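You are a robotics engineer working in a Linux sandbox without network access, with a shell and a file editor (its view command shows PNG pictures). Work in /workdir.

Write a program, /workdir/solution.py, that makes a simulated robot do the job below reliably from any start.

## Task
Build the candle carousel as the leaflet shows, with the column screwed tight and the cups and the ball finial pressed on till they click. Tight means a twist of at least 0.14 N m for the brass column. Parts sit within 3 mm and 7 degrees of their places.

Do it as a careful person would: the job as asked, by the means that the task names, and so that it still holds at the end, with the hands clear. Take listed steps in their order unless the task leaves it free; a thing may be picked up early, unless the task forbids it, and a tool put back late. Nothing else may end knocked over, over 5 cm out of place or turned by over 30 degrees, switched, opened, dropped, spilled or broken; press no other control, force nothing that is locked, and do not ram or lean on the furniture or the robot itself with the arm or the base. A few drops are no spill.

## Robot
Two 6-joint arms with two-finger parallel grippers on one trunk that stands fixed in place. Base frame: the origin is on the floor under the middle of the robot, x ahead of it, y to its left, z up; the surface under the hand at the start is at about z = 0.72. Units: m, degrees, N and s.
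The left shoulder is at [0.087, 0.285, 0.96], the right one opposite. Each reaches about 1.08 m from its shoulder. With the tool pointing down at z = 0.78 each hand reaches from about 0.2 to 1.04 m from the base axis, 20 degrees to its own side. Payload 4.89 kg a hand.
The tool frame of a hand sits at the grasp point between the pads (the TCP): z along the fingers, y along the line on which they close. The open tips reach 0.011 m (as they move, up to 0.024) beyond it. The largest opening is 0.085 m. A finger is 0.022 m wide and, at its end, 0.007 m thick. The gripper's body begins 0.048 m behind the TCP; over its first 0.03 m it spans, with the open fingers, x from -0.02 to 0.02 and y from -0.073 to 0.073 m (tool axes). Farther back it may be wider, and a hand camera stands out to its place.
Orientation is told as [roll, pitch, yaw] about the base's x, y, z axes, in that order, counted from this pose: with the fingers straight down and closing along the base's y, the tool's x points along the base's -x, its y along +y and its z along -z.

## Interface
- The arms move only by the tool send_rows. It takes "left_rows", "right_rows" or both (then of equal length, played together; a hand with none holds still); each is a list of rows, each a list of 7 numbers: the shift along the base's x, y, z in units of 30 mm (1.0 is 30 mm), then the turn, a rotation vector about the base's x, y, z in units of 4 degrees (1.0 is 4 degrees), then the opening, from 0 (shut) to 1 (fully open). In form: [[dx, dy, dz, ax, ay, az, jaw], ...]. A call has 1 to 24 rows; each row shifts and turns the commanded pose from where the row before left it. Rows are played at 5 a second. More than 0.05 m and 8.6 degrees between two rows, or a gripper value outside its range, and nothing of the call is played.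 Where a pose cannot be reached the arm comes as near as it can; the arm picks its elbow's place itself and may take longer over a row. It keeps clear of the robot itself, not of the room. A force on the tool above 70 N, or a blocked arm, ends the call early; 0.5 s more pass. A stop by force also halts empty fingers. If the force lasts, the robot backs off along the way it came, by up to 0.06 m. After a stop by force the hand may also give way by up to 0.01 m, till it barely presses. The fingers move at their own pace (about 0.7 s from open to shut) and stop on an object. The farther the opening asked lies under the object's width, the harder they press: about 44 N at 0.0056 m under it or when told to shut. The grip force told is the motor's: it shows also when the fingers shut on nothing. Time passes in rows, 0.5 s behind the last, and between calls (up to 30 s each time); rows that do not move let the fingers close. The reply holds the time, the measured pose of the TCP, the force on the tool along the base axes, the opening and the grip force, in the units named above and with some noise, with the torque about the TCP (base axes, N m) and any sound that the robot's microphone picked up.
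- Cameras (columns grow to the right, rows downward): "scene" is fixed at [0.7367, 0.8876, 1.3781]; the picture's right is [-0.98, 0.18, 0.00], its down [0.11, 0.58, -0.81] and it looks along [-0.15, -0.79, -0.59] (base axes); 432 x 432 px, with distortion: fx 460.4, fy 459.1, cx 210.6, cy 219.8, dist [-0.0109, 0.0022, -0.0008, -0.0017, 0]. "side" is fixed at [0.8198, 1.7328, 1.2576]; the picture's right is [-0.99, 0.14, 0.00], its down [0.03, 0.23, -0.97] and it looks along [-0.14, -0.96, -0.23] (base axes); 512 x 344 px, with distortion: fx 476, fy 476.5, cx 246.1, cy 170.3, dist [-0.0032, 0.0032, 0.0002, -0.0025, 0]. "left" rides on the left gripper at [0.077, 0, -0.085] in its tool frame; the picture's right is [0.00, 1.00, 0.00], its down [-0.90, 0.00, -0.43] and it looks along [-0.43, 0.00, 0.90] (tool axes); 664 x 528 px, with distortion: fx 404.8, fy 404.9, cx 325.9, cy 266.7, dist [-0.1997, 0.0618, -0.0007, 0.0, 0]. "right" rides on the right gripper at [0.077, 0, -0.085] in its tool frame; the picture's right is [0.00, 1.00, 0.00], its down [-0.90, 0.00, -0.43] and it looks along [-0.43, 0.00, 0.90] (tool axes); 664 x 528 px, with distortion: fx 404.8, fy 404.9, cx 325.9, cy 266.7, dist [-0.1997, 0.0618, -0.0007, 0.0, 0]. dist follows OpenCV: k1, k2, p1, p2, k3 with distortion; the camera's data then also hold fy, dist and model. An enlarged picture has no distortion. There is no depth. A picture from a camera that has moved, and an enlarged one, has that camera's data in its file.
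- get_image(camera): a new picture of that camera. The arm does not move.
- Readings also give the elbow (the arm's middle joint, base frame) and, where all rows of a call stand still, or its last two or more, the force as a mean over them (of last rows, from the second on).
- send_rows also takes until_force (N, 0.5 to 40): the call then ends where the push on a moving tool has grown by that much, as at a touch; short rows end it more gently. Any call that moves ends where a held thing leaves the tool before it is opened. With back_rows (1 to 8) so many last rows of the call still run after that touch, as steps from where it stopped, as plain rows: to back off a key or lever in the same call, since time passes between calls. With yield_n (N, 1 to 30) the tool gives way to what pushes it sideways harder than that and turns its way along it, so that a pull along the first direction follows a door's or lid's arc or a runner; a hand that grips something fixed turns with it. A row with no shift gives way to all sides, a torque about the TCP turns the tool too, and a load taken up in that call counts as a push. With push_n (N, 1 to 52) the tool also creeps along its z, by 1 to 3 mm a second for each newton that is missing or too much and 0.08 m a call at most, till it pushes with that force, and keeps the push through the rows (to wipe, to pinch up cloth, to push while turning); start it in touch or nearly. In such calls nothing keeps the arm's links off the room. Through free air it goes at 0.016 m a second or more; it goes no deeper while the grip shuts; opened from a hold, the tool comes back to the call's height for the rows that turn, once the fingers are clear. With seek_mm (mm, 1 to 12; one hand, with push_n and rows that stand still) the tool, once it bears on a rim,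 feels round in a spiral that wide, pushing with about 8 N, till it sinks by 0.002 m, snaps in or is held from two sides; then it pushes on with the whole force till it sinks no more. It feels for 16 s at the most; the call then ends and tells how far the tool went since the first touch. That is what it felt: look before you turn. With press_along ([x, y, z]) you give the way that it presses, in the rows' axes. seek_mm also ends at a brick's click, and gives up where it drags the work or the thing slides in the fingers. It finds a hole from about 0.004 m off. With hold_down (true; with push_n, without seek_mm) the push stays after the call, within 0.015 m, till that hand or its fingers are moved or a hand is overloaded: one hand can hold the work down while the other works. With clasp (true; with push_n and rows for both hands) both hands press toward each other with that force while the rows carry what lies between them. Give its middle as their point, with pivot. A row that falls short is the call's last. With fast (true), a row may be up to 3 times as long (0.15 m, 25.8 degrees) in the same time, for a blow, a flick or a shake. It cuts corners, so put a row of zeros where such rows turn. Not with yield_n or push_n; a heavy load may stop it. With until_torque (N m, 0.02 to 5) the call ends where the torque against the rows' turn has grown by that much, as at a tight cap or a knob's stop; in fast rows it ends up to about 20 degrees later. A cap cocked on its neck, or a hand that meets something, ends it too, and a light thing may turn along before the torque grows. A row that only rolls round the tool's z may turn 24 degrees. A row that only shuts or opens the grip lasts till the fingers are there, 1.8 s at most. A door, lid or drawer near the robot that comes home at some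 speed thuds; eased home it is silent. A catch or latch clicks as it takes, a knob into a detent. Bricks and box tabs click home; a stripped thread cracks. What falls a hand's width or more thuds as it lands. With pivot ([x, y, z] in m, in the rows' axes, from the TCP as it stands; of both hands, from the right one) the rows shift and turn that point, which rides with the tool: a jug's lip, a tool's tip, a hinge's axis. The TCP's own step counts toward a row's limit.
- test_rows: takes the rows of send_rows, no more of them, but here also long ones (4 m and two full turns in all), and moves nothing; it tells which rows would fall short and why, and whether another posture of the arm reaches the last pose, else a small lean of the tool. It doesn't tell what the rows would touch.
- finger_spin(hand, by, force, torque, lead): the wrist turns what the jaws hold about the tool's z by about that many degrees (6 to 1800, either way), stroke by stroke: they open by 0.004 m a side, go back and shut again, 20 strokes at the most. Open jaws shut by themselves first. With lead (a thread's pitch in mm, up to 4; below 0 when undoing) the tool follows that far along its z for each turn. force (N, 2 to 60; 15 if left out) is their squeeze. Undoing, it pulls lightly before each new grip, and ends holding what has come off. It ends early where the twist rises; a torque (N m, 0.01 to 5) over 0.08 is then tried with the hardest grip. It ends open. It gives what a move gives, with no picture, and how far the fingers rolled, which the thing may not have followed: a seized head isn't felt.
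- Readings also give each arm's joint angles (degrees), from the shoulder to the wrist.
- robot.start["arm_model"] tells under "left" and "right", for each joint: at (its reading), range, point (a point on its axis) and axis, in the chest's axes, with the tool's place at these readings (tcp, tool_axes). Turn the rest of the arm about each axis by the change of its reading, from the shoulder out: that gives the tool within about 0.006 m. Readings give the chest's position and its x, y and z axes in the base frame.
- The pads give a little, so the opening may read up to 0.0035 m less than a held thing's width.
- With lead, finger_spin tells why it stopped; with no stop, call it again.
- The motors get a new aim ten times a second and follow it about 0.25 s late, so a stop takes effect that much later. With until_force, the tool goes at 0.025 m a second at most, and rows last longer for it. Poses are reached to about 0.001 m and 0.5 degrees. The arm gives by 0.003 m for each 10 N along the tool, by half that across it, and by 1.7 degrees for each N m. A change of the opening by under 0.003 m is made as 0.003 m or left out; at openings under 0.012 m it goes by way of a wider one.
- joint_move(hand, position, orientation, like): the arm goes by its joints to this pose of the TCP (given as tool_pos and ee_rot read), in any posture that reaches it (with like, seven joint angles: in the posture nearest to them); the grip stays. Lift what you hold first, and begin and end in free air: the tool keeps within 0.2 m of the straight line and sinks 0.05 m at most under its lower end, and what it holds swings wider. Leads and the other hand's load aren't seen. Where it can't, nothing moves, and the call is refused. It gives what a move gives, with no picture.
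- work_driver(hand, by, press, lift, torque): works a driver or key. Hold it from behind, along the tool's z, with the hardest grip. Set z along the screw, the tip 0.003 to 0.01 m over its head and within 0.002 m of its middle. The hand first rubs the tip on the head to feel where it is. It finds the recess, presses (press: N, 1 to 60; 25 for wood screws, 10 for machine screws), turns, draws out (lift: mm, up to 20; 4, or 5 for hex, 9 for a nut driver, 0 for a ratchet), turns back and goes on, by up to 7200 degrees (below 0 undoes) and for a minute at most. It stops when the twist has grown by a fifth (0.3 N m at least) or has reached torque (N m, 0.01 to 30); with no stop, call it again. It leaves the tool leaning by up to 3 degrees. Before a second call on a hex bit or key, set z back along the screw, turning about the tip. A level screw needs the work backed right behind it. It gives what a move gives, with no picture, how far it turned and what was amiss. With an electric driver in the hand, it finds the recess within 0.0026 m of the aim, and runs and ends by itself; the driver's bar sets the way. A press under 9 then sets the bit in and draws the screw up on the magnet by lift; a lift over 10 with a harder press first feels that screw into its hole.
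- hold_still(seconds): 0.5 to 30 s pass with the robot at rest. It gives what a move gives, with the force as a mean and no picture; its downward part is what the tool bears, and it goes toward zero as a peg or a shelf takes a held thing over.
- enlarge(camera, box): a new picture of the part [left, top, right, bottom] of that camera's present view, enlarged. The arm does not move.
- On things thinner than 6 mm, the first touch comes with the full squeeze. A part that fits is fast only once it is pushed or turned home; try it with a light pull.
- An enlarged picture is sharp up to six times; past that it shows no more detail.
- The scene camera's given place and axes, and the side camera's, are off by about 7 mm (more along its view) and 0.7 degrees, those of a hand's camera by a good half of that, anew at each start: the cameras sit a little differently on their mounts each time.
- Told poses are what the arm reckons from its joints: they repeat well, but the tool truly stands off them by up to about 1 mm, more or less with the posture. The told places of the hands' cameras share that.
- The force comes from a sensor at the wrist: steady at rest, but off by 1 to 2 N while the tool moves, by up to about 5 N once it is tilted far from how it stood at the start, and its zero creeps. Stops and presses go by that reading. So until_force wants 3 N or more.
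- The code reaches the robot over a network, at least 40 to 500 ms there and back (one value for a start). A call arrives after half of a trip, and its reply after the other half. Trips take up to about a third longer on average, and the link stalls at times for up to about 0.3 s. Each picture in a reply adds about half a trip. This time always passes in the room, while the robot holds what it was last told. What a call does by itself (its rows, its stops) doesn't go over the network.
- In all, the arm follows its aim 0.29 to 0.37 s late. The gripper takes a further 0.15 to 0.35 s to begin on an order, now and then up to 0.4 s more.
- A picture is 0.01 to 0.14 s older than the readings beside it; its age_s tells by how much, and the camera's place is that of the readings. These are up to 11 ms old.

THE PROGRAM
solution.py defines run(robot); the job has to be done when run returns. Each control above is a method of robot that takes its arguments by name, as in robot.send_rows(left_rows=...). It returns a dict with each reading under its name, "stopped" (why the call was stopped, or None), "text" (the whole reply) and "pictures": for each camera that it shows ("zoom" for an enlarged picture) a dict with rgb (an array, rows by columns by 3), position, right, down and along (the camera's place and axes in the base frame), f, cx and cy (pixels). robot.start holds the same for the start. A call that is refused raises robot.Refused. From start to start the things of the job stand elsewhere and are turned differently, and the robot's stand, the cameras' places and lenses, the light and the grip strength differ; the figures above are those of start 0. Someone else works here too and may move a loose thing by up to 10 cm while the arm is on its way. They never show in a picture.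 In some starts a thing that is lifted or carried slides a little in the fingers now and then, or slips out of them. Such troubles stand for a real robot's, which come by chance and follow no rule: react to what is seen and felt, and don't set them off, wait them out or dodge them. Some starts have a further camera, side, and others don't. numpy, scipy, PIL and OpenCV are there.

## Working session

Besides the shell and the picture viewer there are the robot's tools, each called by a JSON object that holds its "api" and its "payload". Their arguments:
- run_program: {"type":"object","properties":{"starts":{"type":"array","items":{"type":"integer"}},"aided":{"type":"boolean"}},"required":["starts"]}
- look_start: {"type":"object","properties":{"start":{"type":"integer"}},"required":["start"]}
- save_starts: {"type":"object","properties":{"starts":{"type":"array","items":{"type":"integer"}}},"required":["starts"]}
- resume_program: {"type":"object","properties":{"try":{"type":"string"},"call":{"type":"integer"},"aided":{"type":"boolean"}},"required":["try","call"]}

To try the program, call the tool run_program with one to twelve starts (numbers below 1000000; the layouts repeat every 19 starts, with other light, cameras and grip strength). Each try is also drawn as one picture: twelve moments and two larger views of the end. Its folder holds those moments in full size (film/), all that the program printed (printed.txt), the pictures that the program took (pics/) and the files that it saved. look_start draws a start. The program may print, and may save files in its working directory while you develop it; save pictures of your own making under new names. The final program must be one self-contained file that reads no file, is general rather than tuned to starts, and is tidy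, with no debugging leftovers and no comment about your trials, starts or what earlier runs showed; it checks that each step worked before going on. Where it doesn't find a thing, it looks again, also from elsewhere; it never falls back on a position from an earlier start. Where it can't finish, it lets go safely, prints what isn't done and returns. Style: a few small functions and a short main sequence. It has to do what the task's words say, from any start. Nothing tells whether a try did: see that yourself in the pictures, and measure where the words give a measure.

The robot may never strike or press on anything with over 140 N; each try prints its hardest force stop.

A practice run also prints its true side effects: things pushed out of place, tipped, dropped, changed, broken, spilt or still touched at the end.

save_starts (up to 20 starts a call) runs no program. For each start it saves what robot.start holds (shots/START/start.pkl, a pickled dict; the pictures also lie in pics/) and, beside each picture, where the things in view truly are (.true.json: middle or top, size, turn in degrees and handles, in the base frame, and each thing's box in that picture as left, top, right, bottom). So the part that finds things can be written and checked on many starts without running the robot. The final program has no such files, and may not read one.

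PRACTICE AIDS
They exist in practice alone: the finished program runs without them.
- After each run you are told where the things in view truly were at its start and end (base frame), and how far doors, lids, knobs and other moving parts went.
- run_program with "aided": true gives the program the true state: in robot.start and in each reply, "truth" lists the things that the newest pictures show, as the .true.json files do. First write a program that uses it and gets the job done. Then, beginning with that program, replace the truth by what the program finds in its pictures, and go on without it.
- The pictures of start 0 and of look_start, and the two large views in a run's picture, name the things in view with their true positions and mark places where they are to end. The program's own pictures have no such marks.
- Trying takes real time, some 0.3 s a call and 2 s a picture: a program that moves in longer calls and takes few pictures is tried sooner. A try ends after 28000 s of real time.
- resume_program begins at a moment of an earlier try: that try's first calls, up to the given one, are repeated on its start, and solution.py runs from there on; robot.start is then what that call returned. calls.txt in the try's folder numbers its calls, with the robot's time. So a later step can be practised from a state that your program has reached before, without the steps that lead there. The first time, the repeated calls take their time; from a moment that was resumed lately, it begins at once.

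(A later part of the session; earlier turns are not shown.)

{"api": "run_program", "payload": {"starts": [68,69,70,71,72,73,74,75,85]}}

```text
start 68: the program ran to its end; ended at 1023 s after 562 calls; force stops 0; side effects: none; picture: runs/030_start68/film.png
truly, at the start (base frame, m): carousel base middle [0.7, -0.032, 0.737], turned 45.0 degrees; chime candle middle [0.981, 0.135, 0.771], turned -135.0 degrees; chime candle middle [0.942, 0.095, 0.771], turned -135.0 degrees; chime candle middle [0.902, 0.055, 0.771], turned -135.0 degrees; chime candle middle [0.863, 0.016, 0.771], turned -135.0 degrees; fan hub middle [0.916, 0.316, 0.729], turned 62.0 degrees; fan vane middle [0.547, -0.09, 0.731], turned -121.0 degrees; fan vane middle [0.473, -0.169, 0.752], turned -45.0 degrees; fan vane middle [0.429, -0.213, 0.752], turned -45.0 degrees; fan vane middle [0.451, -0.354, 0.727], turned -157.0 degrees; fan vane middle [0.615, -0.181, 0.731], turned 72.0 degrees; fan vane middle [0.4, -0.316, 0.727], turned 17.0 degrees; brass column middle [0.872, 0.236, 0.812], turned -135.0 degrees; candle cup middle [0.938, 0.178, 0.743], turned -165.0 degrees; candle cup middle [0.893, 0.144, 0.743], turned -135.0 degrees; candle cup middle [0.853, 0.104, 0.743], turned -135.0 degrees
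truly, at the end (base frame, m): carousel base middle [0.7, -0.032, 0.737], turned 42.0 degrees; chime candle middle [0.756, -0.035, 0.794], turned 102.0 degrees; chime candle middle [0.703, 0.024, 0.794], turned 177.0 degrees; chime candle middle [0.696, -0.089, 0.794], turned -109.0 degrees; chime candle middle [0.643, -0.029, 0.794], turned -109.0 degrees; fan hub middle [0.7, -0.032, 0.884], turned 11.0 degrees; fan vane middle [0.681, -0.086, 0.895], turned -109.0 degrees; fan vane middle [0.756, -0.021, 0.895], turned 11.0 degrees; fan vane middle [0.737, -0.076, 0.895], turned -49.0 degrees; fan vane middle [0.643, -0.043, 0.895], turned -169.0 degrees; fan vane middle [0.719, 0.022, 0.895], turned 71.0 degrees; fan vane middle [0.663, 0.011, 0.895], turned 131.0 degrees; brass column middle [0.7, -0.032, 0.824], turned -159.0 degrees; candle cup middle [0.643, -0.029, 0.755], turned -153.0 degrees; candle cup middle [0.696, -0.089, 0.755], turned 131.0 degrees; candle cup middle [0.756, -0.036, 0.755], turned -137.0 degrees
t=227.7 #106 Trouble: the fingers missed the cup.
t=899.4 #496 rim vane -1.9
t=1022.8 #562 The carousel is built.

start 69: the program ran to its end; ended at 1072 s after 506 calls; force stops 0; side effects: none; picture: runs/030_start69/film.png
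truly, at the start (base frame, m): carousel base middle [0.677, 0.012, 0.737], turned 136.0 degrees; chime candle middle [0.981, 0.205, 0.771], turned -135.0 degrees; chime candle middle [0.942, 0.165, 0.771], turned -135.0 degrees; chime candle middle [0.902, 0.126, 0.771], turned -135.0 degrees; chime candle middle [0.863, 0.086, 0.771], turned -135.0 degrees; fan hub middle [0.922, 0.382, 0.729], turned 5.0 degrees; fan vane middle [0.579, 0.086, 0.727], turned 36.0 degrees; fan vane middle [0.473, -0.098, 0.752], turned -45.0 degrees; fan vane middle [0.429, -0.142, 0.752], turned -45.0 degrees; fan vane middle [0.596, -0.134, 0.752], turned -45.0 degrees; fan vane middle [0.552, -0.177, 0.752], turned -45.0 degrees; fan vane middle [0.508, -0.221, 0.752], turned -45.0 degrees; brass column middle [0.872, 0.306, 0.812], turned -135.0 degrees; candle cup middle [0.979, 0.287, 0.736], turned 87.0 degrees; candle cup middle [0.914, 0.198, 0.743], turned -159.0 degrees; candle cup middle [0.837, 0.22, 0.743], turned -128.0 degrees
truly, at the end (base frame, m): carousel base middle [0.678, 0.011, 0.737], turned 136.0 degrees; chime candle middle [0.734, 0.013, 0.794], turned 106.0 degrees; chime candle middle [0.676, 0.068, 0.794], turned -133.0 degrees; chime candle middle [0.621, 0.01, 0.794], turned -133.0 degrees; chime candle middle [0.679, -0.045, 0.794], turned -119.0 degrees; fan hub middle [0.678, 0.012, 0.884], turned -41.0 degrees; fan vane middle [0.689, 0.068, 0.895], turned 79.0 degrees; fan vane middle [0.624, -0.007, 0.895], turned -161.0 degrees; fan vane middle [0.732, 0.031, 0.895], turned 19.0 degrees; fan vane middle [0.721, -0.026, 0.895], turned -41.0 degrees; fan vane middle [0.635, 0.049, 0.895], turned 139.0 degrees; fan vane middle [0.666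, -0.045, 0.895], turned -101.0 degrees; brass column middle [0.678, 0.011, 0.824], turned -171.0 degrees; candle cup middle [0.621, 0.01, 0.755], turned 18.0 degrees; candle cup middle [0.679, -0.045, 0.755], turned 109.0 degrees; candle cup middle [0.676, 0.068, 0.755], turned -141.0 degrees
t=538.4 #246 rim candle -3.8
t=1072.1 #506 The carousel is built.

start 70: the program ran to its end; ended at 966 s after 546 calls; force stops 0; side effects: none; picture: runs/030_start70/film.png
truly, at the start (base frame, m): carousel base middle [0.637, -0.162, 0.737], turned -131.0 degrees; chime candle middle [0.946, 0.028, 0.771], turned -135.0 degrees; chime candle middle [0.907, -0.011, 0.771], turned -135.0 degrees; chime candle middle [0.867, -0.051, 0.771], turned -135.0 degrees; chime candle middle [0.827, -0.09, 0.771], turned -135.0 degrees; fan hub middle [0.779, 0.171, 0.729], turned 155.0 degrees; fan vane middle [0.482, -0.231, 0.752], turned -45.0 degrees; fan vane middle [0.438, -0.275, 0.752], turned -45.0 degrees; fan vane middle [0.394, -0.319, 0.752], turned -45.0 degrees; fan vane middle [0.561, -0.31, 0.752], turned -45.0 degrees; fan vane middle [0.517, -0.354, 0.752], turned -45.0 degrees; fan vane middle [0.365, -0.383, 0.727], turned 123.0 degrees; brass column middle [0.836, 0.13, 0.812], turned -135.0 degrees; candle cup middle [0.897, 0.077, 0.743], turned -135.0 degrees; candle cup middle [0.858, 0.038, 0.743], turned -135.0 degrees; candle cup middle [0.829, -0.006, 0.743], turned -25.0 degrees
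truly, at the end (base frame, m): carousel base middle [0.637, -0.163, 0.737], turned -134.0 degrees; chime candle middle [0.694, -0.162, 0.794], turned 136.0 degrees; chime candle middle [0.638, -0.22, 0.794], turned -74.0 degrees; chime candle middle [0.636, -0.106, 0.794], turned -163.0 degrees; chime candle middle [0.58, -0.164, 0.794], turned -179.0 degrees; fan hub middle [0.637, -0.163, 0.884], turned 120.0 degrees; fan vane middle [0.666, -0.213, 0.895], turned -60.0 degrees; fan vane middle [0.58, -0.163, 0.895], turned -180.0 degrees; fan vane middle [0.695, -0.163, 0.895], turned 0.0 degrees; fan vane middle [0.666, -0.113, 0.895], turned 60.0 degrees; fan vane middle [0.609, -0.213, 0.895], turned -120.0 degrees; fan vane middle [0.609, -0.113, 0.895], turned 120.0 degrees; brass column middle [0.637, -0.163, 0.824], turned -168.0 degrees; candle cup middle [0.58, -0.164, 0.755], turned -112.0 degrees; candle cup middle [0.693, -0.162, 0.755], turned -178.0 degrees; candle cup middle [0.638, -0.219, 0.755], turned -68.0 degrees
t=359.6 #198 Trouble: the fingers missed the cup.
t=761.4 #444 Trouble: the left arm was stopped on its way: stopped in row 4 (left hand): the held thing left the tool; the commanded pose is now the measured one.
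t=965.8 #546 The carousel is built.

start 71: the program ran to its end; ended at 1080 s after 516 calls; force stops 0; side effects: none; picture: runs/030_start71/film.png
truly, at the start (base frame, m): carousel base middle [0.626, 0.073, 0.737], turned -130.0 degrees; chime candle middle [0.946, 0.24, 0.771], turned -135.0 degrees; chime candle middle [0.907, 0.201, 0.771], turned -135.0 degrees; chime candle middle [0.867, 0.161, 0.771], turned -135.0 degrees; chime candle middle [0.827, 0.122, 0.771], turned -135.0 degrees; fan hub middle [0.969, 0.357, 0.729], turned -51.0 degrees; fan vane middle [0.481, -0.019, 0.752], turned -45.0 degrees; fan vane middle [0.438, -0.063, 0.752], turned -45.0 degrees; fan vane middle [0.394, -0.107, 0.752], turned -45.0 degrees; fan vane middle [0.561, -0.098, 0.752], turned -45.0 degrees; fan vane middle [0.517, -0.142, 0.752], turned -45.0 degrees; fan vane middle [0.372, -0.191, 0.727], turned -69.0 degrees; brass column middle [0.837, 0.342, 0.812], turned -135.0 degrees; candle cup middle [0.897, 0.289, 0.743], turned -135.0 degrees; candle cup middle [0.878, 0.233, 0.743], turned -157.0 degrees; candle cup middle [0.817, 0.252, 0.743], turned -40.0 degrees
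truly, at the end (base frame, m): carousel base middle [0.626, 0.072, 0.737], turned -132.0 degrees; chime candle middle [0.57, 0.069, 0.794], turned -177.0 degrees; chime candle middle [0.63, 0.016, 0.794], turned 138.0 degrees; chime candle middle [0.623, 0.128, 0.794], turned -87.0 degrees; chime candle middle [0.683, 0.075, 0.794], turned -132.0 degrees; fan hub middle [0.626, 0.072, 0.884], turned -24.0 degrees; fan vane middle [0.679, 0.049, 0.895], turned -24.0 degrees; fan vane middle [0.621, 0.129, 0.895], turned 96.0 degrees; fan vane middle [0.673, 0.105, 0.895], turned 36.0 degrees; fan vane middle [0.58, 0.039, 0.895], turned -144.0 degrees; fan vane middle [0.632, 0.015, 0.895], turned -84.0 degrees; fan vane middle [0.574, 0.096, 0.895], turned 156.0 degrees; brass column middle [0.626, 0.072, 0.824], turned -164.0 degrees; candle cup middle [0.57, 0.069, 0.755], turned -176.0 degrees; candle cup middle [0.63, 0.016, 0.755], turned 117.0 degrees; candle cup middle [0.683, 0.075, 0.755], turned -37.0 degrees
t=965.6 #466 rim vane 0.5
t=1079.4 #516 The carousel is built.

start 72: the program ran to its end; ended at 1031 s after 554 calls; force stops 0; side effects: none; picture: runs/030_start72/film.png
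truly, at the start (base frame, m): carousel base middle [0.573, -0.078, 0.737], turned -135.0 degrees; chime candle middle [0.875, 0.099, 0.771], turned -135.0 degrees; chime candle middle [0.836, 0.06, 0.771], turned -135.0 degrees; chime candle middle [0.796, 0.02, 0.771], turned -135.0 degrees; chime candle middle [0.757, -0.02, 0.771], turned -135.0 degrees; fan hub middle [0.694, 0.164, 0.737], turned -136.0 degrees; fan vane middle [0.411, -0.16, 0.752], turned -45.0 degrees; fan vane middle [0.367, -0.204, 0.752], turned -45.0 degrees; fan vane middle [0.323, -0.248, 0.752], turned -45.0 degrees; fan vane middle [0.509, -0.22, 0.731], turned 15.0 degrees; fan vane middle [0.394, -0.34, 0.731], turned -142.0 degrees; fan vane middle [0.277, -0.348, 0.727], turned 41.0 degrees; brass column middle [0.766, 0.2, 0.812], turned -135.0 degrees; candle cup middle [0.824, 0.186, 0.743], turned -155.0 degrees; candle cup middle [0.787, 0.108, 0.743], turned -135.0 degrees; candle cup middle [0.747, 0.069, 0.743], turned -135.0 degrees
truly, at the end (base frame, m): carousel base middle [0.574, -0.08, 0.737], turned -138.0 degrees; chime candle middle [0.517, -0.076, 0.794], turned -138.0 degrees; chime candle middle [0.57, -0.136, 0.794], turned -123.0 degrees; chime candle middle [0.63, -0.083, 0.794], turned -138.0 degrees; chime candle middle [0.577, -0.023, 0.794], turned -123.0 degrees; fan hub middle [0.574, -0.08, 0.884], turned -156.0 degrees; fan vane middle [0.62, -0.113, 0.895], turned -36.0 degrees; fan vane middle [0.58, -0.023, 0.895], turned 84.0 degrees; fan vane middle [0.522, -0.103, 0.895], turned -156.0 degrees; fan vane middle [0.626, -0.056, 0.895], turned 24.0 degrees; fan vane middle [0.528, -0.046, 0.895], turned 144.0 degrees; fan vane middle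 [0.568, -0.137, 0.895], turned -96.0 degrees; brass column middle [0.574, -0.08, 0.824], turned -173.0 degrees; candle cup middle [0.63, -0.083, 0.755], turned 170.0 degrees; candle cup middle [0.57, -0.136, 0.755], turned 147.0 degrees; candle cup middle [0.577, -0.023, 0.755], turned -151.0 degrees
t=361.1 #198 Trouble: the left arm was stopped on its way: stopped in row 8 (left hand): the held thing left the tool; the commanded pose is now the measured one.
t=854.0 #478 Trouble: the right arm was stopped on its way: it fell short.
t=1031.1 #554 The carousel is built.

start 73: the program ran to its end; ended at 3687 s after 1338 calls; force stops 0; side effects: spin cup1 on the floor; spin candle2 on the floor; picture: runs/030_start73/film.png
truly, at the start (base frame, m): carousel base middle [0.815, -0.011, 0.737], turned -97.0 degrees; chime candle middle [0.899, 0.339, 0.771], turned -90.0 degrees; chime candle middle [0.899, 0.283, 0.771], turned -90.0 degrees; chime candle middle [0.899, 0.227, 0.771], turned -90.0 degrees; chime candle middle [0.899, 0.171, 0.771], turned -90.0 degrees; fan hub middle [0.776, 0.409, 0.729], turned 111.0 degrees; fan vane middle [0.754, -0.173, 0.752], turned 0.0 degrees; fan vane middle [0.754, -0.235, 0.752], turned 0.0 degrees; fan vane middle [0.754, -0.297, 0.752], turned 0.0 degrees; fan vane middle [0.866, -0.173, 0.752], turned 0.0 degrees; fan vane middle [0.866, -0.235, 0.752], turned 0.0 degrees; fan vane middle [0.774, -0.395, 0.727], turned 105.0 degrees; brass column middle [0.75, 0.333, 0.812], turned -90.0 degrees; candle cup middle [0.83, 0.339, 0.743], turned -90.0 degrees; candle cup middle [0.83, 0.283, 0.743], turned -90.0 degrees; candle cup middle [0.83, 0.227, 0.743], turned -90.0 degrees
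truly, at the end (base frame, m): carousel base middle [0.824, -0.017, 0.737], turned -118.0 degrees; chime candle middle [0.854, -0.063, 0.793], turned -22.0 degrees; chime candle middle [0.865, 0.019, 0.794], turned -98.0 degrees; chime candle middle [0.662, 0.027, 0.006], turned -149.0 degrees; chime candle middle [0.831, 0.316, 0.734], turned 0.0 degrees; fan hub middle [0.824, -0.017, 0.884], turned 103.0 degrees; fan vane middle [0.867, 0.021, 0.895], turned 42.0 degrees; fan vane middle [0.783, -0.056, 0.895], turned -137.0 degrees; fan vane middle [0.879, -0.034, 0.895], turned -17.0 degrees; fan vane middle [0.837, -0.073, 0.895], turned -78.0 degrees; fan vane middle [0.811, 0.039, 0.894], turned 104.0 degrees; fan vane middle [0.777, -0.005, 0.86], turned 165.0 degrees; brass column middle [0.824, -0.017, 0.824], turned -139.0 degrees; candle cup middle [0.854, -0.063, 0.755], turned -128.0 degrees; candle cup middle [0.662, -0.011, 0.015], turned 65.0 degrees; candle cup middle [0.865, 0.019, 0.755], turned -97.0 degrees
t=96.8 #32 Trouble: the left arm was stopped on its way: stopped in row 8 (left hand): the held thing left the tool; the commanded pose is now the measured one.
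t=846.0 #476 rim vane 0.4
t=899.2 #512 rim vane -0.5
t=1210.8 #665 Trouble: the left arm has no free way.
t=1350.1 #704 rim candle 4.0
t=1356.0 #712 Trouble: the cup is no longer where it was.
t=1606.4 #778 missing {'candle': 1, 'vane': 1}
t=1646.7 #781 Trouble: the candle is no longer where it was.
t=1897.3 #846 missing {'candle': 1, 'vane': 1}
t=1996.4 #874 heard {'heard': 'thud, thud'}
t=1999.6 #879 Trouble: the candle is not in the fingers as it was taken.
t=2020.7 #891 Trouble: the cup is no longer where it was.
t=2310.5 #972 missing {'candle': 2, 'vane': 1}
t=2322.1 #976 Trouble: the fingers met something beside the candle.
t=2624.5 #1059 missing {'candle': 2, 'vane': 1}
t=2636.3 #1063 Trouble: the fingers met something beside the candle.
t=2958.3 #1150 missing {'candle': 2, 'vane': 1}
t=2978.8 #1155 Trouble: the fingers met something beside the candle.
t=3311.7 #1245 missing {'candle': 2, 'vane': 1}
t=3325.7 #1249 Trouble: the fingers met something beside the candle.
t=3635.1 #1331 missing {'candle': 2, 'vane': 1}
t=3680.1 #1336 Trouble: the fingers met something beside the candle.
t=3687.0 #1338 Not done: 3 x candle, 1 x vane.

start 74: the program ran to its end; ended at 1163 s after 596 calls; force stops 0; side effects: none; picture: runs/030_start74/film.png
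truly, at the start (base frame, m): carousel base middle [0.679, -0.047, 0.737], turned -136.0 degrees; chime candle middle [0.981, 0.135, 0.771], turned -135.0 degrees; chime candle middle [0.942, 0.095, 0.771], turned -135.0 degrees; chime candle middle [0.902, 0.055, 0.771], turned -135.0 degrees; chime candle middle [0.863, 0.016, 0.771], turned -135.0 degrees; fan hub middle [0.844, 0.319, 0.729], turned 118.0 degrees; fan vane middle [0.519, -0.045, 0.731], turned 29.0 degrees; fan vane middle [0.473, -0.169, 0.752], turned -45.0 degrees; fan vane middle [0.429, -0.213, 0.752], turned -45.0 degrees; fan vane middle [0.596, -0.204, 0.752], turned -45.0 degrees; fan vane middle [0.552, -0.248, 0.752], turned -45.0 degrees; fan vane middle [0.368, -0.257, 0.727], turned 99.0 degrees; brass column middle [0.872, 0.236, 0.812], turned -135.0 degrees; candle cup middle [0.968, 0.212, 0.735], turned 43.0 degrees; candle cup middle [0.893, 0.144, 0.743], turned -135.0 degrees; candle cup middle [0.853, 0.104, 0.743], turned -135.0 degrees
truly, at the end (base frame, m): carousel base middle [0.68, -0.048, 0.737], turned -130.0 degrees; chime candle middle [0.674, 0.009, 0.794], turned 167.0 degrees; chime candle middle [0.736, -0.042, 0.794], turned 110.0 degrees; chime candle middle [0.623, -0.053, 0.794], turned -114.0 degrees; chime candle middle [0.685, -0.104, 0.794], turned -115.0 degrees; fan hub middle [0.68, -0.048, 0.884], turned 112.0 degrees; fan vane middle [0.715, -0.002, 0.895], turned 52.0 degrees; fan vane middle [0.645, -0.093, 0.895], turned -128.0 degrees; fan vane middle [0.658, 0.005, 0.895], turned 112.0 degrees; fan vane middle [0.737, -0.055, 0.895], turned -8.0 degrees; fan vane middle [0.701, -0.101, 0.895], turned -68.0 degrees; fan vane middle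 [0.623, -0.04, 0.895], turned 172.0 degrees; brass column middle [0.68, -0.048, 0.824], turned -141.0 degrees; candle cup middle [0.685, -0.104, 0.755], turned 63.0 degrees; candle cup middle [0.736, -0.042, 0.755], turned -146.0 degrees; candle cup middle [0.675, 0.009, 0.755], turned -150.0 degrees
t=272.7 #133 Trouble: the fingers missed the cup.
t=611.8 #325 Trouble: there is no way to grip the candle.
t=924.9 #489 Trouble: the vane is no longer where it was.
t=1162.8 #596 The carousel is built.

start 75: the program ran to its end; ended at 1175 s after 593 calls; force stops 0; side effects: none; picture: runs/030_start75/film.png
truly, at the start (base frame, m): carousel base middle [0.663, -0.033, 0.737], turned -133.0 degrees; chime candle middle [0.981, 0.13, 0.771], turned -133.0 degrees; chime candle middle [0.942, 0.089, 0.771], turned -133.0 degrees; chime candle middle [0.904, 0.048, 0.771], turned -133.0 degrees; chime candle middle [0.865, 0.008, 0.771], turned -133.0 degrees; fan hub middle [1.027, 0.238, 0.729], turned -168.0 degrees; fan vane middle [0.353, -0.227, 0.727], turned 131.0 degrees; fan vane middle [0.473, -0.169, 0.752], turned -45.0 degrees; fan vane middle [0.429, -0.213, 0.752], turned -45.0 degrees; fan vane middle [0.596, -0.204, 0.752], turned -45.0 degrees; fan vane middle [0.552, -0.248, 0.752], turned -45.0 degrees; fan vane middle [0.508, -0.292, 0.752], turned -45.0 degrees; brass column middle [0.868, 0.228, 0.812], turned -133.0 degrees; candle cup middle [0.93, 0.177, 0.743], turned -133.0 degrees; candle cup middle [0.912, 0.12, 0.743], turned 91.0 degrees; candle cup middle [0.854, 0.096, 0.743], turned -133.0 degrees
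truly, at the end (base frame, m): carousel base middle [0.664, -0.033, 0.737], turned -129.0 degrees; chime candle middle [0.721, -0.027, 0.794], turned 127.0 degrees; chime candle middle [0.658, 0.024, 0.794], turned 157.0 degrees; chime candle middle [0.67, -0.089, 0.794], turned -99.0 degrees; chime candle middle [0.608, -0.039, 0.794], turned -99.0 degrees; fan hub middle [0.665, -0.033, 0.884], turned 125.0 degrees; fan vane middle [0.607, -0.038, 0.895], turned -175.0 degrees; fan vane middle [0.64, -0.085, 0.895], turned -115.0 degrees; fan vane middle [0.631, 0.013, 0.895], turned 126.0 degrees; fan vane middle [0.697, -0.08, 0.895], turned -55.0 degrees; fan vane middle [0.722, -0.028, 0.895], turned 5.0 degrees; fan vane middle [0.689, 0.019, 0.895], turned 65.0 degrees; brass column middle [0.664, -0.033, 0.824], turned -167.0 degrees; candle cup middle [0.721, -0.027, 0.755], turned 174.0 degrees; candle cup middle [0.608, -0.039, 0.755], turned 99.0 degrees; candle cup middle [0.671, -0.089, 0.755], turned 173.0 degrees
t=611.1 #355 heard {'heard': 'thud'}
t=611.1 #355 Trouble: the left arm was stopped on its way: stopped in row 7 (left hand): the held thing left the tool; the commanded pose is now the measured one.
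t=754.4 #392 missing {'vane': 1}
t=826.9 #433 rim vane -0.3
t=921.2 #493 Trouble: no loose vane is in sight.
t=1174.7 #593 The carousel is built.

start 85: the program ran to its end; ended at 935 s after 543 calls; force stops 0; side effects: none; picture: runs/030_start85/film.png
truly, at the start (base frame, m): carousel base middle [0.593, 0.018, 0.737], turned 32.0 degrees; chime candle middle [0.911, 0.205, 0.771], turned -135.0 degrees; chime candle middle [0.871, 0.166, 0.771], turned -135.0 degrees; chime candle middle [0.832, 0.126, 0.771], turned -135.0 degrees; chime candle middle [0.792, 0.086, 0.771], turned -135.0 degrees; fan hub middle [0.712, 0.12, 0.737], turned 56.0 degrees; fan vane middle [0.352, -0.262, 0.727], turned -75.0 degrees; fan vane middle [0.402, -0.097, 0.752], turned -45.0 degrees; fan vane middle [0.358, -0.141, 0.752], turned -45.0 degrees; fan vane middle [0.296, -0.151, 0.727], turned 125.0 degrees; fan vane middle [0.481, -0.176, 0.752], turned -45.0 degrees; fan vane middle [0.438, -0.22, 0.752], turned -45.0 degrees; brass column middle [0.801, 0.306, 0.812], turned -135.0 degrees; candle cup middle [0.858, 0.289, 0.743], turned 59.0 degrees; candle cup middle [0.771, 0.254, 0.743], turned -165.0 degrees; candle cup middle [0.783, 0.175, 0.743], turned -135.0 degrees
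truly, at the end (base frame, m): carousel base middle [0.593, 0.017, 0.737], turned 32.0 degrees; chime candle middle [0.539, 0.03, 0.794], turned -103.0 degrees; chime candle middle [0.58, -0.038, 0.794], turned -163.0 degrees; chime candle middle [0.648, 0.004, 0.794], turned 167.0 degrees; chime candle middle [0.606, 0.072, 0.794], turned -163.0 degrees; fan hub middle [0.593, 0.017, 0.884], turned 33.0 degrees; fan vane middle [0.596, -0.04, 0.895], turned -87.0 degrees; fan vane middle [0.591, 0.074, 0.895], turned 93.0 degrees; fan vane middle [0.644, -0.009, 0.895], turned -27.0 degrees; fan vane middle [0.542, 0.044, 0.895], turned 153.0 degrees; fan vane middle [0.545, -0.014, 0.895], turned -147.0 degrees; fan vane middle [0.641, 0.048, 0.895], turned 33.0 degrees; brass column middle [0.593, 0.017, 0.824], turned -154.0 degrees; candle cup middle [0.58, -0.038, 0.755], turned 45.0 degrees; candle cup middle [0.648, 0.004, 0.755], turned -161.0 degrees; candle cup middle [0.538, 0.03, 0.755], turned -178.0 degrees
t=212.4 #102 Trouble: the fingers missed the cup.
t=785.7 #455 rim vane -1.4
t=838.5 #491 rim vane -0.6
t=934.7 #543 The carousel is built.
```

```bash
cd /workdir && ls runs | tail -20 && wc -l src/* && cat runs/030_start73/printed.txt | tail -60
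```

```text
025_start52
025_start53
025_start54
025_start55
025_start56
025_start66
025_start67
026_start66
027_start0
028_start50
029_start50
030_start68
030_start69
030_start70
030_start71
030_start72
030_start73
030_start74
030_start75
030_start85
  155 src/a_geometry.py
  144 src/b_parts.py
  319 src/c_vision.py
  328 src/d_arm.py
  308 src/e_bench.py
  468 src/f_steps.py
 1722 total
t=96.8 #32 Trouble: the left arm was stopped on its way: stopped in row 8 (left hand): the held thing left the tool; the commanded pose is now the measured one.
t=846.0 #476 rim vane 0.4
t=899.2 #512 rim vane -0.5
t=1210.8 #665 Trouble: the left arm has no free way.
t=1350.1 #704 rim candle 4.0
t=1356.0 #712 Trouble: the cup is no longer where it was.
t=1606.4 #778 missing {'candle': 1, 'vane': 1}
t=1646.7 #781 Trouble: the candle is no longer where it was.
t=1897.3 #846 missing {'candle': 1, 'vane': 1}
t=1996.4 #874 heard {'heard': 'thud, thud'}
t=1999.6 #879 Trouble: the candle is not in the fingers as it was taken.
t=2020.7 #891 Trouble: the cup is no longer where it was.
t=2310.5 #972 missing {'candle': 2, 'vane': 1}
t=2322.1 #976 Trouble: the fingers met something beside the candle.
t=2624.5 #1059 missing {'candle': 2, 'vane': 1}
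t=2636.3 #1063 Trouble: the fingers met something beside the candle.
t=2958.3 #1150 missing {'candle': 2, 'vane': 1}
t=2978.8 #1155 Trouble: the fingers met something beside the candle.
t=3311.7 #1245 missing {'candle': 2, 'vane': 1}
t=3325.7 #1249 Trouble: the fingers met something beside the candle.
t=3635.1 #1331 missing {'candle': 2, 'vane': 1}
t=3680.1 #1336 Trouble: the fingers met something beside the candle.
t=3687.0 #1338 Not done: 3 x candle, 1 x vane.
```

```bash
cd /workdir && cat src/f_steps.py
```

```text
# ---------------------------------------------------------------- choosing grips

HOVER, LIFT = 24, 35
AWKWARD = 130

# A way to take a thing. The hold is the tool's pose in the thing's frame, once the pads have squared it up;
# the tool comes down at the approach.
Plan = namedtuple("Plan", "cost hand thing hold approach width", defaults=(None,) * 5)


def agape(width):
    """How far the fingers are opened round a part of this width."""
    return np.clip(width + 8, 14, 85)


@cache
def holds(kind, spare):
    """Ways to grip a part: a cost, the tool's pose in the part's frame, and the width."""
    found = []
    for rank, (handle, width, reach) in enumerate(HANDLES[kind] + SPARE_HANDLES[kind] * spare):
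        for tilt, aside in grid(range(-180, 180, 10), (0, -6, 6, -9, 9)):
            sine, cosine = np.sin(np.radians(tilt)), np.cos(np.radians(tilt))
            depths = [depth for depth in range(3, 21) if depth * cosine + 11 * abs(sine) - aside * sine <= reach]
            for depth in {3, 5, 8, *depths[-1:]}.intersection(depths[:3] if abs(aside) > 6 else depths):
                tool = handle @ turn(Y, tilt) @ DOWN @ shift(aside, 0, depth - fingertip(width))
                if room_around(shift(z=2000) @ tool, gripper_boxes(round(width + 3)), kind.cloud + (0, 0, 2)) > 0.5:
                    found.append((20 * rank + 20 * (depth < 4) + 60 / depth + aside ** 2 / 8, tool, width))
    return sorted(found, key=lambda hold: hold[0] + 20 * hold[1][2, 2])


def spins(kind, place):
    """The turns about a part's axis that leave its grips as they are; one of them has the pads level."""
    if kind is VANE:
        return np.eye(4)[None]
    level = heading(place[2, :2]) if angle(place[:3, 2], Z) > 3 else 0
    return np.array([turn(Z, level + degrees) for degrees in range(0, 360, 15)])


def leans(thing):
    """Turns about a lying vane's stem, with their cost, by which the closing pads may right it."""
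    if thing.kind is not VANE or abs(thing.place[2, 1]) < 0.2:
        return [(0, np.eye(4))]
    way = -np.sign(thing.place[2, 1])
    return [(1.5 * degrees, shift(z=6) @ turn(X, way * degrees) @ shift(z=-6)) for degrees in (0, 10, 20, 30)]


def easiest(hand, tools, lift, width, points, near, limit=np.inf):
    """The cost and the index of the pose at which a hand can best open, shut, back off and lift."""
    ways = np.array([tools, tools @ shift(z=-30), tools @ shift(z=-60), shift(z=lift) @ tools])
    joints = hand.arm.solve(ways)
    costs = (hand.arm.strain(joints).max(0) + angle(tools[:, :3, 2], -Z) ** 2 / 60
             + 0.04 * np.nan_to_num(np.abs(joints[0] - near).max(-1)))
    best = limit, None
    for k in np.argsort(costs):
        if costs[k] >= best[0]:
            break
        room = room_around(tools[k], gripper_boxes(round(width)), points[:0])
        for step in joints[:, k]:
            if room > 1:
                room = min(room, hand.room(step, points, agape(width)))
        cost = costs[k] + 4 * max(7 - room, 0) + 0.3 * max(20 - room, 0)
        if room > 1 and cost < best[0]:
            best = cost, k
    return best


def plan(bench, things, goals, lift, limit=np.inf, spare=False):
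    """The cheapest way to take one of the things to one of the goals."""
    best = Plan(limit)
    for thing, hand in itertools.product(things if goals else [], (bench.active, bench.other(bench.active))):
        points, turns = bench.obstacles(hand, thing), spins(thing.kind, thing.place)
        ends = np.vstack([goal @ spins(thing.kind, goal) for goal in goals])
        for (lean_cost, lean), (hold_cost, hold, width) in itertools.product(leans(thing), holds(thing.kind, spare)):
            cost, approaches = lean_cost + hold_cost + 8 * (hand is not bench.active), lean @ turns @ hold
            least = angle(ends[:, :3, :3] @ hold[:3, 2], -Z).min() ** 2 / 60
            if cost + least >= min(best.cost, 200) or (lean_cost and width > 2):
                continue
            pick_cost, k = easiest(hand, thing.place @ approaches, LIFT, width, points, hand.joints,
                                   best.cost - cost - least)
            if k is not None:
                near = hand.arm.solve(thing.place @ approaches[k])
                put_cost, j = easiest(hand, ends @ hold, lift, width, points, near, best.cost - cost - pick_cost)
                if j is not None:
                    best = Plan(cost + pick_cost + put_cost, hand, thing, turns[k] @ hold, approaches[k], width)
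    return best


def free_places(bench, part, attitude):
    """Poses in which a part may be put down in this attitude, on even ground and clear of all else; the best first."""
    yaws = range(0, 360, 45) if attitude[2, 2] < 1 else [0]
    rests = np.array([turn(Z, yaw) @ part.kind.resting(pose(axes=attitude[:3, :3])) for yaw in yaws])
    places = np.vstack([bench.frame @ shift(x, y) @ rests for x, y in grid(range(-60, 61, 20), range(-360, 361, 20))])
    outline = part.kind.cloud[::len(part.kind.cloud) // 30]
    outline = outline + 10 * MM * unit(outline - part.kind.shape.middle)
    points = outline @ places[:, :3, :3].transpose(0, 2, 1) + places[:, None, :3, 3]
    heights = bench.ground(points.reshape(-1, 3)).reshape(len(places), -1)
    others = np.vstack([other.cloud for other in bench.things if other is not part])
    room = cKDTree(others[others[:, 2] > TABLE + 10 * MM, :2]).query(points[..., :2])[0].min(1)
    places[:, 2, 3] += heights[:, 0] - TABLE
    found = []
    for k in np.argsort(0.05 * norm(places[:, :3, 3] - part.spot, axis=1) - room):
        if (np.ptp(heights[k]) == 0 and room[k] > 8 * MM and not bench.under_fan(places[k, :3, 3])
                and all(np.abs(places[k] - place).max() > 0.07 for place in found)):
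            found.append(places[k])
    return found[:5 + 2 * len(yaws)]


def stopovers(bench, part, rest, goals, lift):
    """Poses in which a part could be put to rest so that it is easy to take it to a goal from there."""
    before, handy = part.place, []
    for part.place in free_places(bench, part, rest):
        if len(handy) < 4 and plan(bench, [part], goals, lift, 0.9 * AWKWARD).hand:
            handy.append(part.place)
    part.place = before
    return handy


# ---------------------------------------------------------------- handling parts

def close_on(bench, way):
    hand, thing, name = way.hand, way.thing, way.thing.kind.name
    view = bench.snap(thing.corners, 10)
    if not bench.confirm(thing, [view], (3, 3, thing.doubt, 2 * thing.doubt, 2 * thing.doubt, 3), (7, 7, 1, 3, 3, 12)):
        raise Trouble(f"the {name} is no longer where it was")
    tool = thing.place @ way.approach
    hand.move(tool @ shift(z=-35))
    hand.feel(tool)
    if norm(step_between(hand.pose, tool)[:3]) > 2.5 * MM:
        raise Trouble(f"the fingers met something beside the {name}")
    hand.set_jaws(0)
    if not hand.grips(way.width):
        raise Trouble(f"the fingers missed the {name}")


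def pick_up(bench, way):
    hand = way.hand
    hand.opening = agape(way.width)
    bench.go(hand, way.thing.place @ way.approach @ shift(z=-60))
    try:
        close_on(bench, way)
    except Trouble:
        bench.forget(way.thing)
        raise
    hand.held, hand.grip, hand.span = way.thing, inv(way.hold), way.width
    hand.rise(LIFT)


def measure_grip(bench, hand):
    """Looks how the held part sits between the pads; it may have slid along them."""
    part, doubt, here, views = hand.held, hand.held.doubt, hand.pose, []
    for back in (26, 13, 0):
        hand.move(here @ shift(z=-back))
        views.append(bench.snap(part.corners[part.kind.shape.points[:, 0] < 37 * MM], 8))
    views[-1].retakes = views[:-1]
    sigmas = (0.5 + doubt, 0.4, doubt, 0.5, 0.5 + doubt / 2, 0.8), (3, 0.5, 5, 1, 4, 2)
    if not bench.confirm(part, views[-1:], *sigmas, axes=hand.pose[:3, :3]):
        raise Trouble(f"the {part.kind.name} is not in the fingers as it was taken")
    hand.grip = inv(hand.pose) @ part.place


def tool_for(hand, goal):
    """The tool's pose that has the held part at the goal; a round part keeps its turn about its axis."""
    if hand.held.kind is not VANE:
        axis = hand.held.place[:3, 2]
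        upright = turn(unit(np.cross(axis, goal[:3, 2])), angle(axis, goal[:3, 2]))
        goal = pose(goal[:3, 3], (upright @ hand.held.place)[:3, :3])
    return goal @ inv(hand.grip)


def carry(bench, hand, goals, lift):
    """Takes the held part to a height above the handiest goal; returns the index of that goal."""
    tools = np.reshape([goal @ spins(hand.held.kind, goal) for goal in goals], (-1, 4, 4)) @ inv(hand.grip)
    _, k = easiest(hand, tools, lift, hand.span, bench.obstacles(hand), hand.joints)
    if k is None:
        raise Trouble(f"the {hand.held.kind.name} can't be brought to its place in this grip")
    bench.go(hand, shift(z=lift) @ tools[k])
    return k * len(goals) // len(tools)


def let_go(hand):
    hand.relax()
    hand.held = None
    hand.set_jaws(agape(hand.width + 2))
    hand.move(hand.pose @ shift(z=-60))


def put_down(bench, hand, places):
    part, place = hand.held, places[carry(bench, hand, places, LIFT)]
    with suppress(Trouble):
        measure_grip(bench, hand)
    hand.feel(shift(z=-2) @ tool_for(hand, place), 4)
    let_go(hand)
    part.place, part.doubt = place, 1


def lay_aside(bench):
    """Puts a part that is still held down on free ground, in one of its rests or else as it is held."""
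    part = bench.active.held
    if part:
        attitudes = (*(rest for rest in part.kind.rests if rest[2, 2] > -0.1), part.place)
        put_down(bench, bench.active, [place for way in attitudes for place in free_places(bench, part, way)])


def move_to(bench, part, places, limit=np.inf):
    """Puts a part down at one of the places, if the cost of that is within the limit; tells if it did."""
    way = plan(bench, [part], places, LIFT, limit, spare=True)
    if way.hand:
        pick_up(bench, way)
        put_down(bench, way.hand, places)
    return bool(way.hand)


def move_over(bench, part, goals, lift, limit=np.inf):
    """Puts a part to rest where it is easier to take."""
    rests = sorted((rest for rest in part.kind.rests if rest[2, 2] > -0.1), key=lambda rest: -rest[2, 2])
    return any(move_to(bench, part, stopovers(bench, part, rest, goals, lift), limit) for rest in rests)


def turn_over(bench, part):
    """Puts a part down as far toward upright as the hand can turn it, and finds it again where it comes to rest."""
    roll = turn(X, -30 * (part.kind is VANE))
    for pitch in (pitch for pitch in (30, 55, 70, 90, 115) if pitch < angle(part.place[:3, 2], Z) - 25):
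        ways = (pitch, -pitch) if part.kind is VANE else (pitch,)
        if move_to(bench, part, [place for way in ways for place in free_places(bench, part, turn(Y, way) @ roll)]):
            bench.forget(part)
            bench.find_loose(part.kind, [])
            return True
    return False


def fetch(bench, kind, goals, lift):
    """Picks up the handiest part of a kind; those that the fan will cover go first.
    If it lies awkwardly, it is only put down in a better way for now."""
    parts = sorted(bench.loose(kind), key=lambda part: -part.place[2, 2])
    if not parts:
        raise Trouble(f"no loose {kind.name} is in sight")
    for choice in [part for part in parts if kind is VANE and bench.under_fan(part.spot)], parts:
        way = plan(bench, choice, goals, lift)
        if way.cost > AWKWARD and any(move_over(bench, part, goals, lift, way.cost) for part in choice):
            return
        if way.hand:
            pick_up(bench, way)
            return
    if not any(turn_over(bench, part) for part in parts):
        for part in parts:
            bench.forget(part)
        raise Trouble(f"there is no way to grip the {kind.name}")


def clear_finial(bench):
    """Stands the finial aside if it lies where the fan would be in the hand's way."""
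    goals = [host.place @ seat @ SEATS[FINIAL][1][0] for host, seat in bench.open_seats(HUB)]
    for finial in bench.loose(FINIAL):
        if bench.under_fan(finial.spot):
            move_over(bench, finial, goals, SEATS[FINIAL][2] + HOVER)


def lower(hand, tool, depth, enough):
    """Lowers the hand toward a pose that has the held part so deep in a seat, and presses a little for as long as
    it sinks and more than enough is left. Returns the mm that are left."""
    def height():
        return (hand.pose - tool)[2, 3] / MM

    for level, stride in ((depth + 7, 4), (depth + 2.5, 2), (-7, 2)):
        if hand.feel(shift(z=level) @ tool, stride=stride):
            break
    before = np.inf
    while enough < height() < before - 1.5:
        before = height()
        hand.press(10)
    hand.relax()
    return height()


def insert(bench, hand, host, seat):
    """Puts the held part into a seat. Where it meets the rim, it takes aim anew and tries a little aside.
    How high a vane sits in the fingers hardly shows in a picture, but such a touch tells."""
    part, snaps = hand.held, bench.link.snaps
    depth, proud = SEATS[part.kind][2:]
    enough = proud + min(3.5, (depth - proud) / 2)
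    for across, along in ((0, 0), (0, 0), (0, 1), (0, -1), (1.2, 0), (-1.2, 0), (0, 2), (0, -2)):
        measure_grip(bench, hand)
        bench.track(host, bench.snap(host.corners, 8))
        aside = pose(moved(turn(Z, heading(hand.pose[:3, 1])), (across, along, 0)) * MM)
        height = lower(hand, aside @ tool_for(hand, host.place @ seat), depth, enough)
        if -5.5 < height < enough or bench.link.snaps > snaps:
            return
        if part.kind is VANE and abs(height - depth) < 7:
            hand.grip, part.doubt = inv(hand.pose) @ shift(z=depth - height) @ part.place, 0.3
        hand.rise(depth + HOVER - height)
    raise Trouble(f"the {part.kind.name} does not go into its seat")


def place_part(bench, kind):
    """Brings one part of a kind to an open seat, and looks whether it stays there."""
    seats, (depth, proud) = bench.open_seats(kind), SEATS[kind][2:]
    goals = [host.place @ seat for host, seat in seats]
    if not bench.active.held:
        if kind is HUB:
            clear_finial(bench)
        fetch(bench, kind, goals, depth + HOVER)
    hand, part, snaps = bench.active, bench.active.held, bench.link.snaps
    if not part or part.kind is not kind:
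        lay_aside(bench)
        return
    host, seat = seats[carry(bench, hand, goals, depth + HOVER)]
    insert(bench, hand, host, seat)
    let_go(hand)
    spin = turn(Z, heading((inv(host.place @ seat) @ part.place)[:3, 0]) * (kind is HUB))
    part.fast = bench.link.snaps > snaps
    part.host, part.seat = host, seat @ spin @ shift(z=0 if part.fast else proud)
    if not bench.check_seat(part, [bench.snap(part.corners, 10)]):
        raise Trouble(f"the {kind.name} is not seen in its seat")


# ---------------------------------------------------------------- making parts fast

def come_over(bench, part, height, opening):
    """Brings the handier hand upright over a fitted part; returns the hand, and the tool's pose that has
    the fingertips at that height (mm) of the part."""
    stands = spins(part.kind, part.place) @ shift(z=height) @ DOWN @ shift(z=-fingertip(opening))
    options = [(easiest(hand, part.place @ stands, 60, opening, bench.obstacles(hand, part), hand.joints), hand)
               for hand in bench.hands]
    (_, k), hand = min(options, key=lambda option: option[0][0] + 10 * (option[1] is not bench.active))
    if k is None:
        raise Trouble(f"no hand can reach the {part.kind.name}")
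    hand.opening = opening
    bench.go(hand, shift(z=part.kind.height - height + LIFT) @ part.place @ stands[k])
    bench.track(part, bench.snap(part.corners, 10))
    return hand, part.place @ stands[k]


def press_home(bench, part):
    """Presses on a cup or the finial with the shut fingertips, ever harder, till it clicks.
    One that twice bears the whole push without a click, at the height of its seat, was home already."""
    snaps = bench.link.snaps
    for _ in range(2):
        hand, tool = come_over(bench, part, part.kind.height, 0)
        hand.move(shift(z=8) @ tool)
        hand.feel(shift(z=-6) @ tool)
        for force in (15, 24, 32, 39, 46, 52):
            if bench.link.snaps == snaps and abs((hand.pose - tool)[2, 3]) < 6 * MM:
                hand.press(force)
        height = (hand.pose - tool)[2, 3] / MM + SEATS[part.kind][3]
        hand.relax()
        hand.rise(LIFT)
        if bench.link.snaps > snaps:
            return
    if abs(height) > 1.5:
        raise Trouble(f"the {part.kind.name} does not click home")


def wind_back(hand, point):
    """Opens the fingers round the column and stands the hand upright at a point, ready for a whole stroke."""
    hand.relax()
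    hand.set_jaws(30)
    hand.roll(-150 - hand.arm.sign * hand.joints[5])
    tool = pose(point) @ turn(Z, heading(-hand.pose[:3, 0])) @ DOWN
    hand.feel(tool)


def screw_tight(bench, column):
    """Screws the column down stroke by stroke, pressing a little so that the base stays.
    The last degrees go slowly, with the palm on the spindle, which leaves the pads' whole hold for the twist."""
    hand, _ = come_over(bench, column, 110, 30)
    for _ in range(10):
        wind_back(hand, moved(column.place, (0, 0, 0.136)))
        hand.set_jaws(0)
        if hand.roll(300, push_n=12, until_torque=0.1) or hand.twist > 0.08:
            wind_back(hand, moved(column.place, (0, 0, 0.127)))
            hand.feel(shift(z=-20) @ hand.pose, 5)
            hand.set_jaws(0)
            for _ in range(20):
                hand.roll(2, push_n=20)
                if hand.twist > 0.21:
                    let_go(hand)
                    hand.rise(20)
                    return
    raise Trouble("the column does not come tight")


def make_fast(bench, part):
    (screw_tight if part.kind is COLUMN else press_home)(bench, part)
    part.fast, part.seat = True, part.seat @ shift(z=-SEATS[part.kind][3])


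# ---------------------------------------------------------------- the job

def back_off(bench):
    """Gets the working hand clear after a mishap, and notes a part that it has lost."""
    hand = bench.active
    if hand.held and not hand.grips(hand.span):
        bench.forget(hand.held)
        hand.held = None
    if hand.held:
        hand.relax()
        hand.rise(LIFT)
    else:
        let_go(hand)


def recover(bench, failures):
    """Gets ready to go on after so many mishaps in a row. A part that is still held gets a second chance."""
    with suppress(Trouble):
        back_off(bench)
    with suppress(Trouble):
        if bench.active.held:
            bench.find_base([bench.look(bench.base.spot, 0.42, 0.25, heading(bench.frame[:3, 0]))])
            if failures == 1:
                return
    lay_aside(bench)
    bench.survey()


def next_step(bench):
    """What the leaflet asks for next, as a function to call; None when all is built."""
    for kind in KIT:
        for part in bench.fitted(kind):
            if SEATS[kind][3] and not part.fast:
                return partial(make_fast, bench, part)
        if bench.open_seats(kind):
            return partial(place_part, bench, kind)
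    return None


def build(bench):
    """Works through the leaflet, and looks everything over after a mishap and at the end."""
    failures, inspected = int(any(bench.missing(kind) for kind in KIT)), False
    for _ in range(80):
        try:
            if failures:
                recover(bench, failures)
            step = next_step(bench)
            if not step and inspected:
                return
            (step or bench.inspect)()
            failures, inspected = 0, not step
        except Trouble as trouble:
            print(f"Trouble: {trouble}.")
            failures += 1
            if failures > 6:
                return


def finish(bench):
    """Lets go, takes the hands away, and tells what is not done."""
    for action in (lay_aside, lambda bench: bench.park(bench.active)):
        with suppress(Trouble):
            action(bench)
    left = {kind.name: count - sum(part.fast or not SEATS[kind][3] for part in bench.fitted(kind))
            for kind, count in KIT.items()}
    undone = ", ".join(f"{count} x {name}" for name, count in left.items() if count)
    print(f"Not done: {undone}." if undone else "The carousel is built.")


def run(robot):
    bench = Bench(robot)
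    for _ in range(3):
        try:
            bench.get_bearings()
        except Trouble as trouble:
            print(f"Trouble: {trouble}.")
        else:
            build(bench)
            break
    finish(bench)
```

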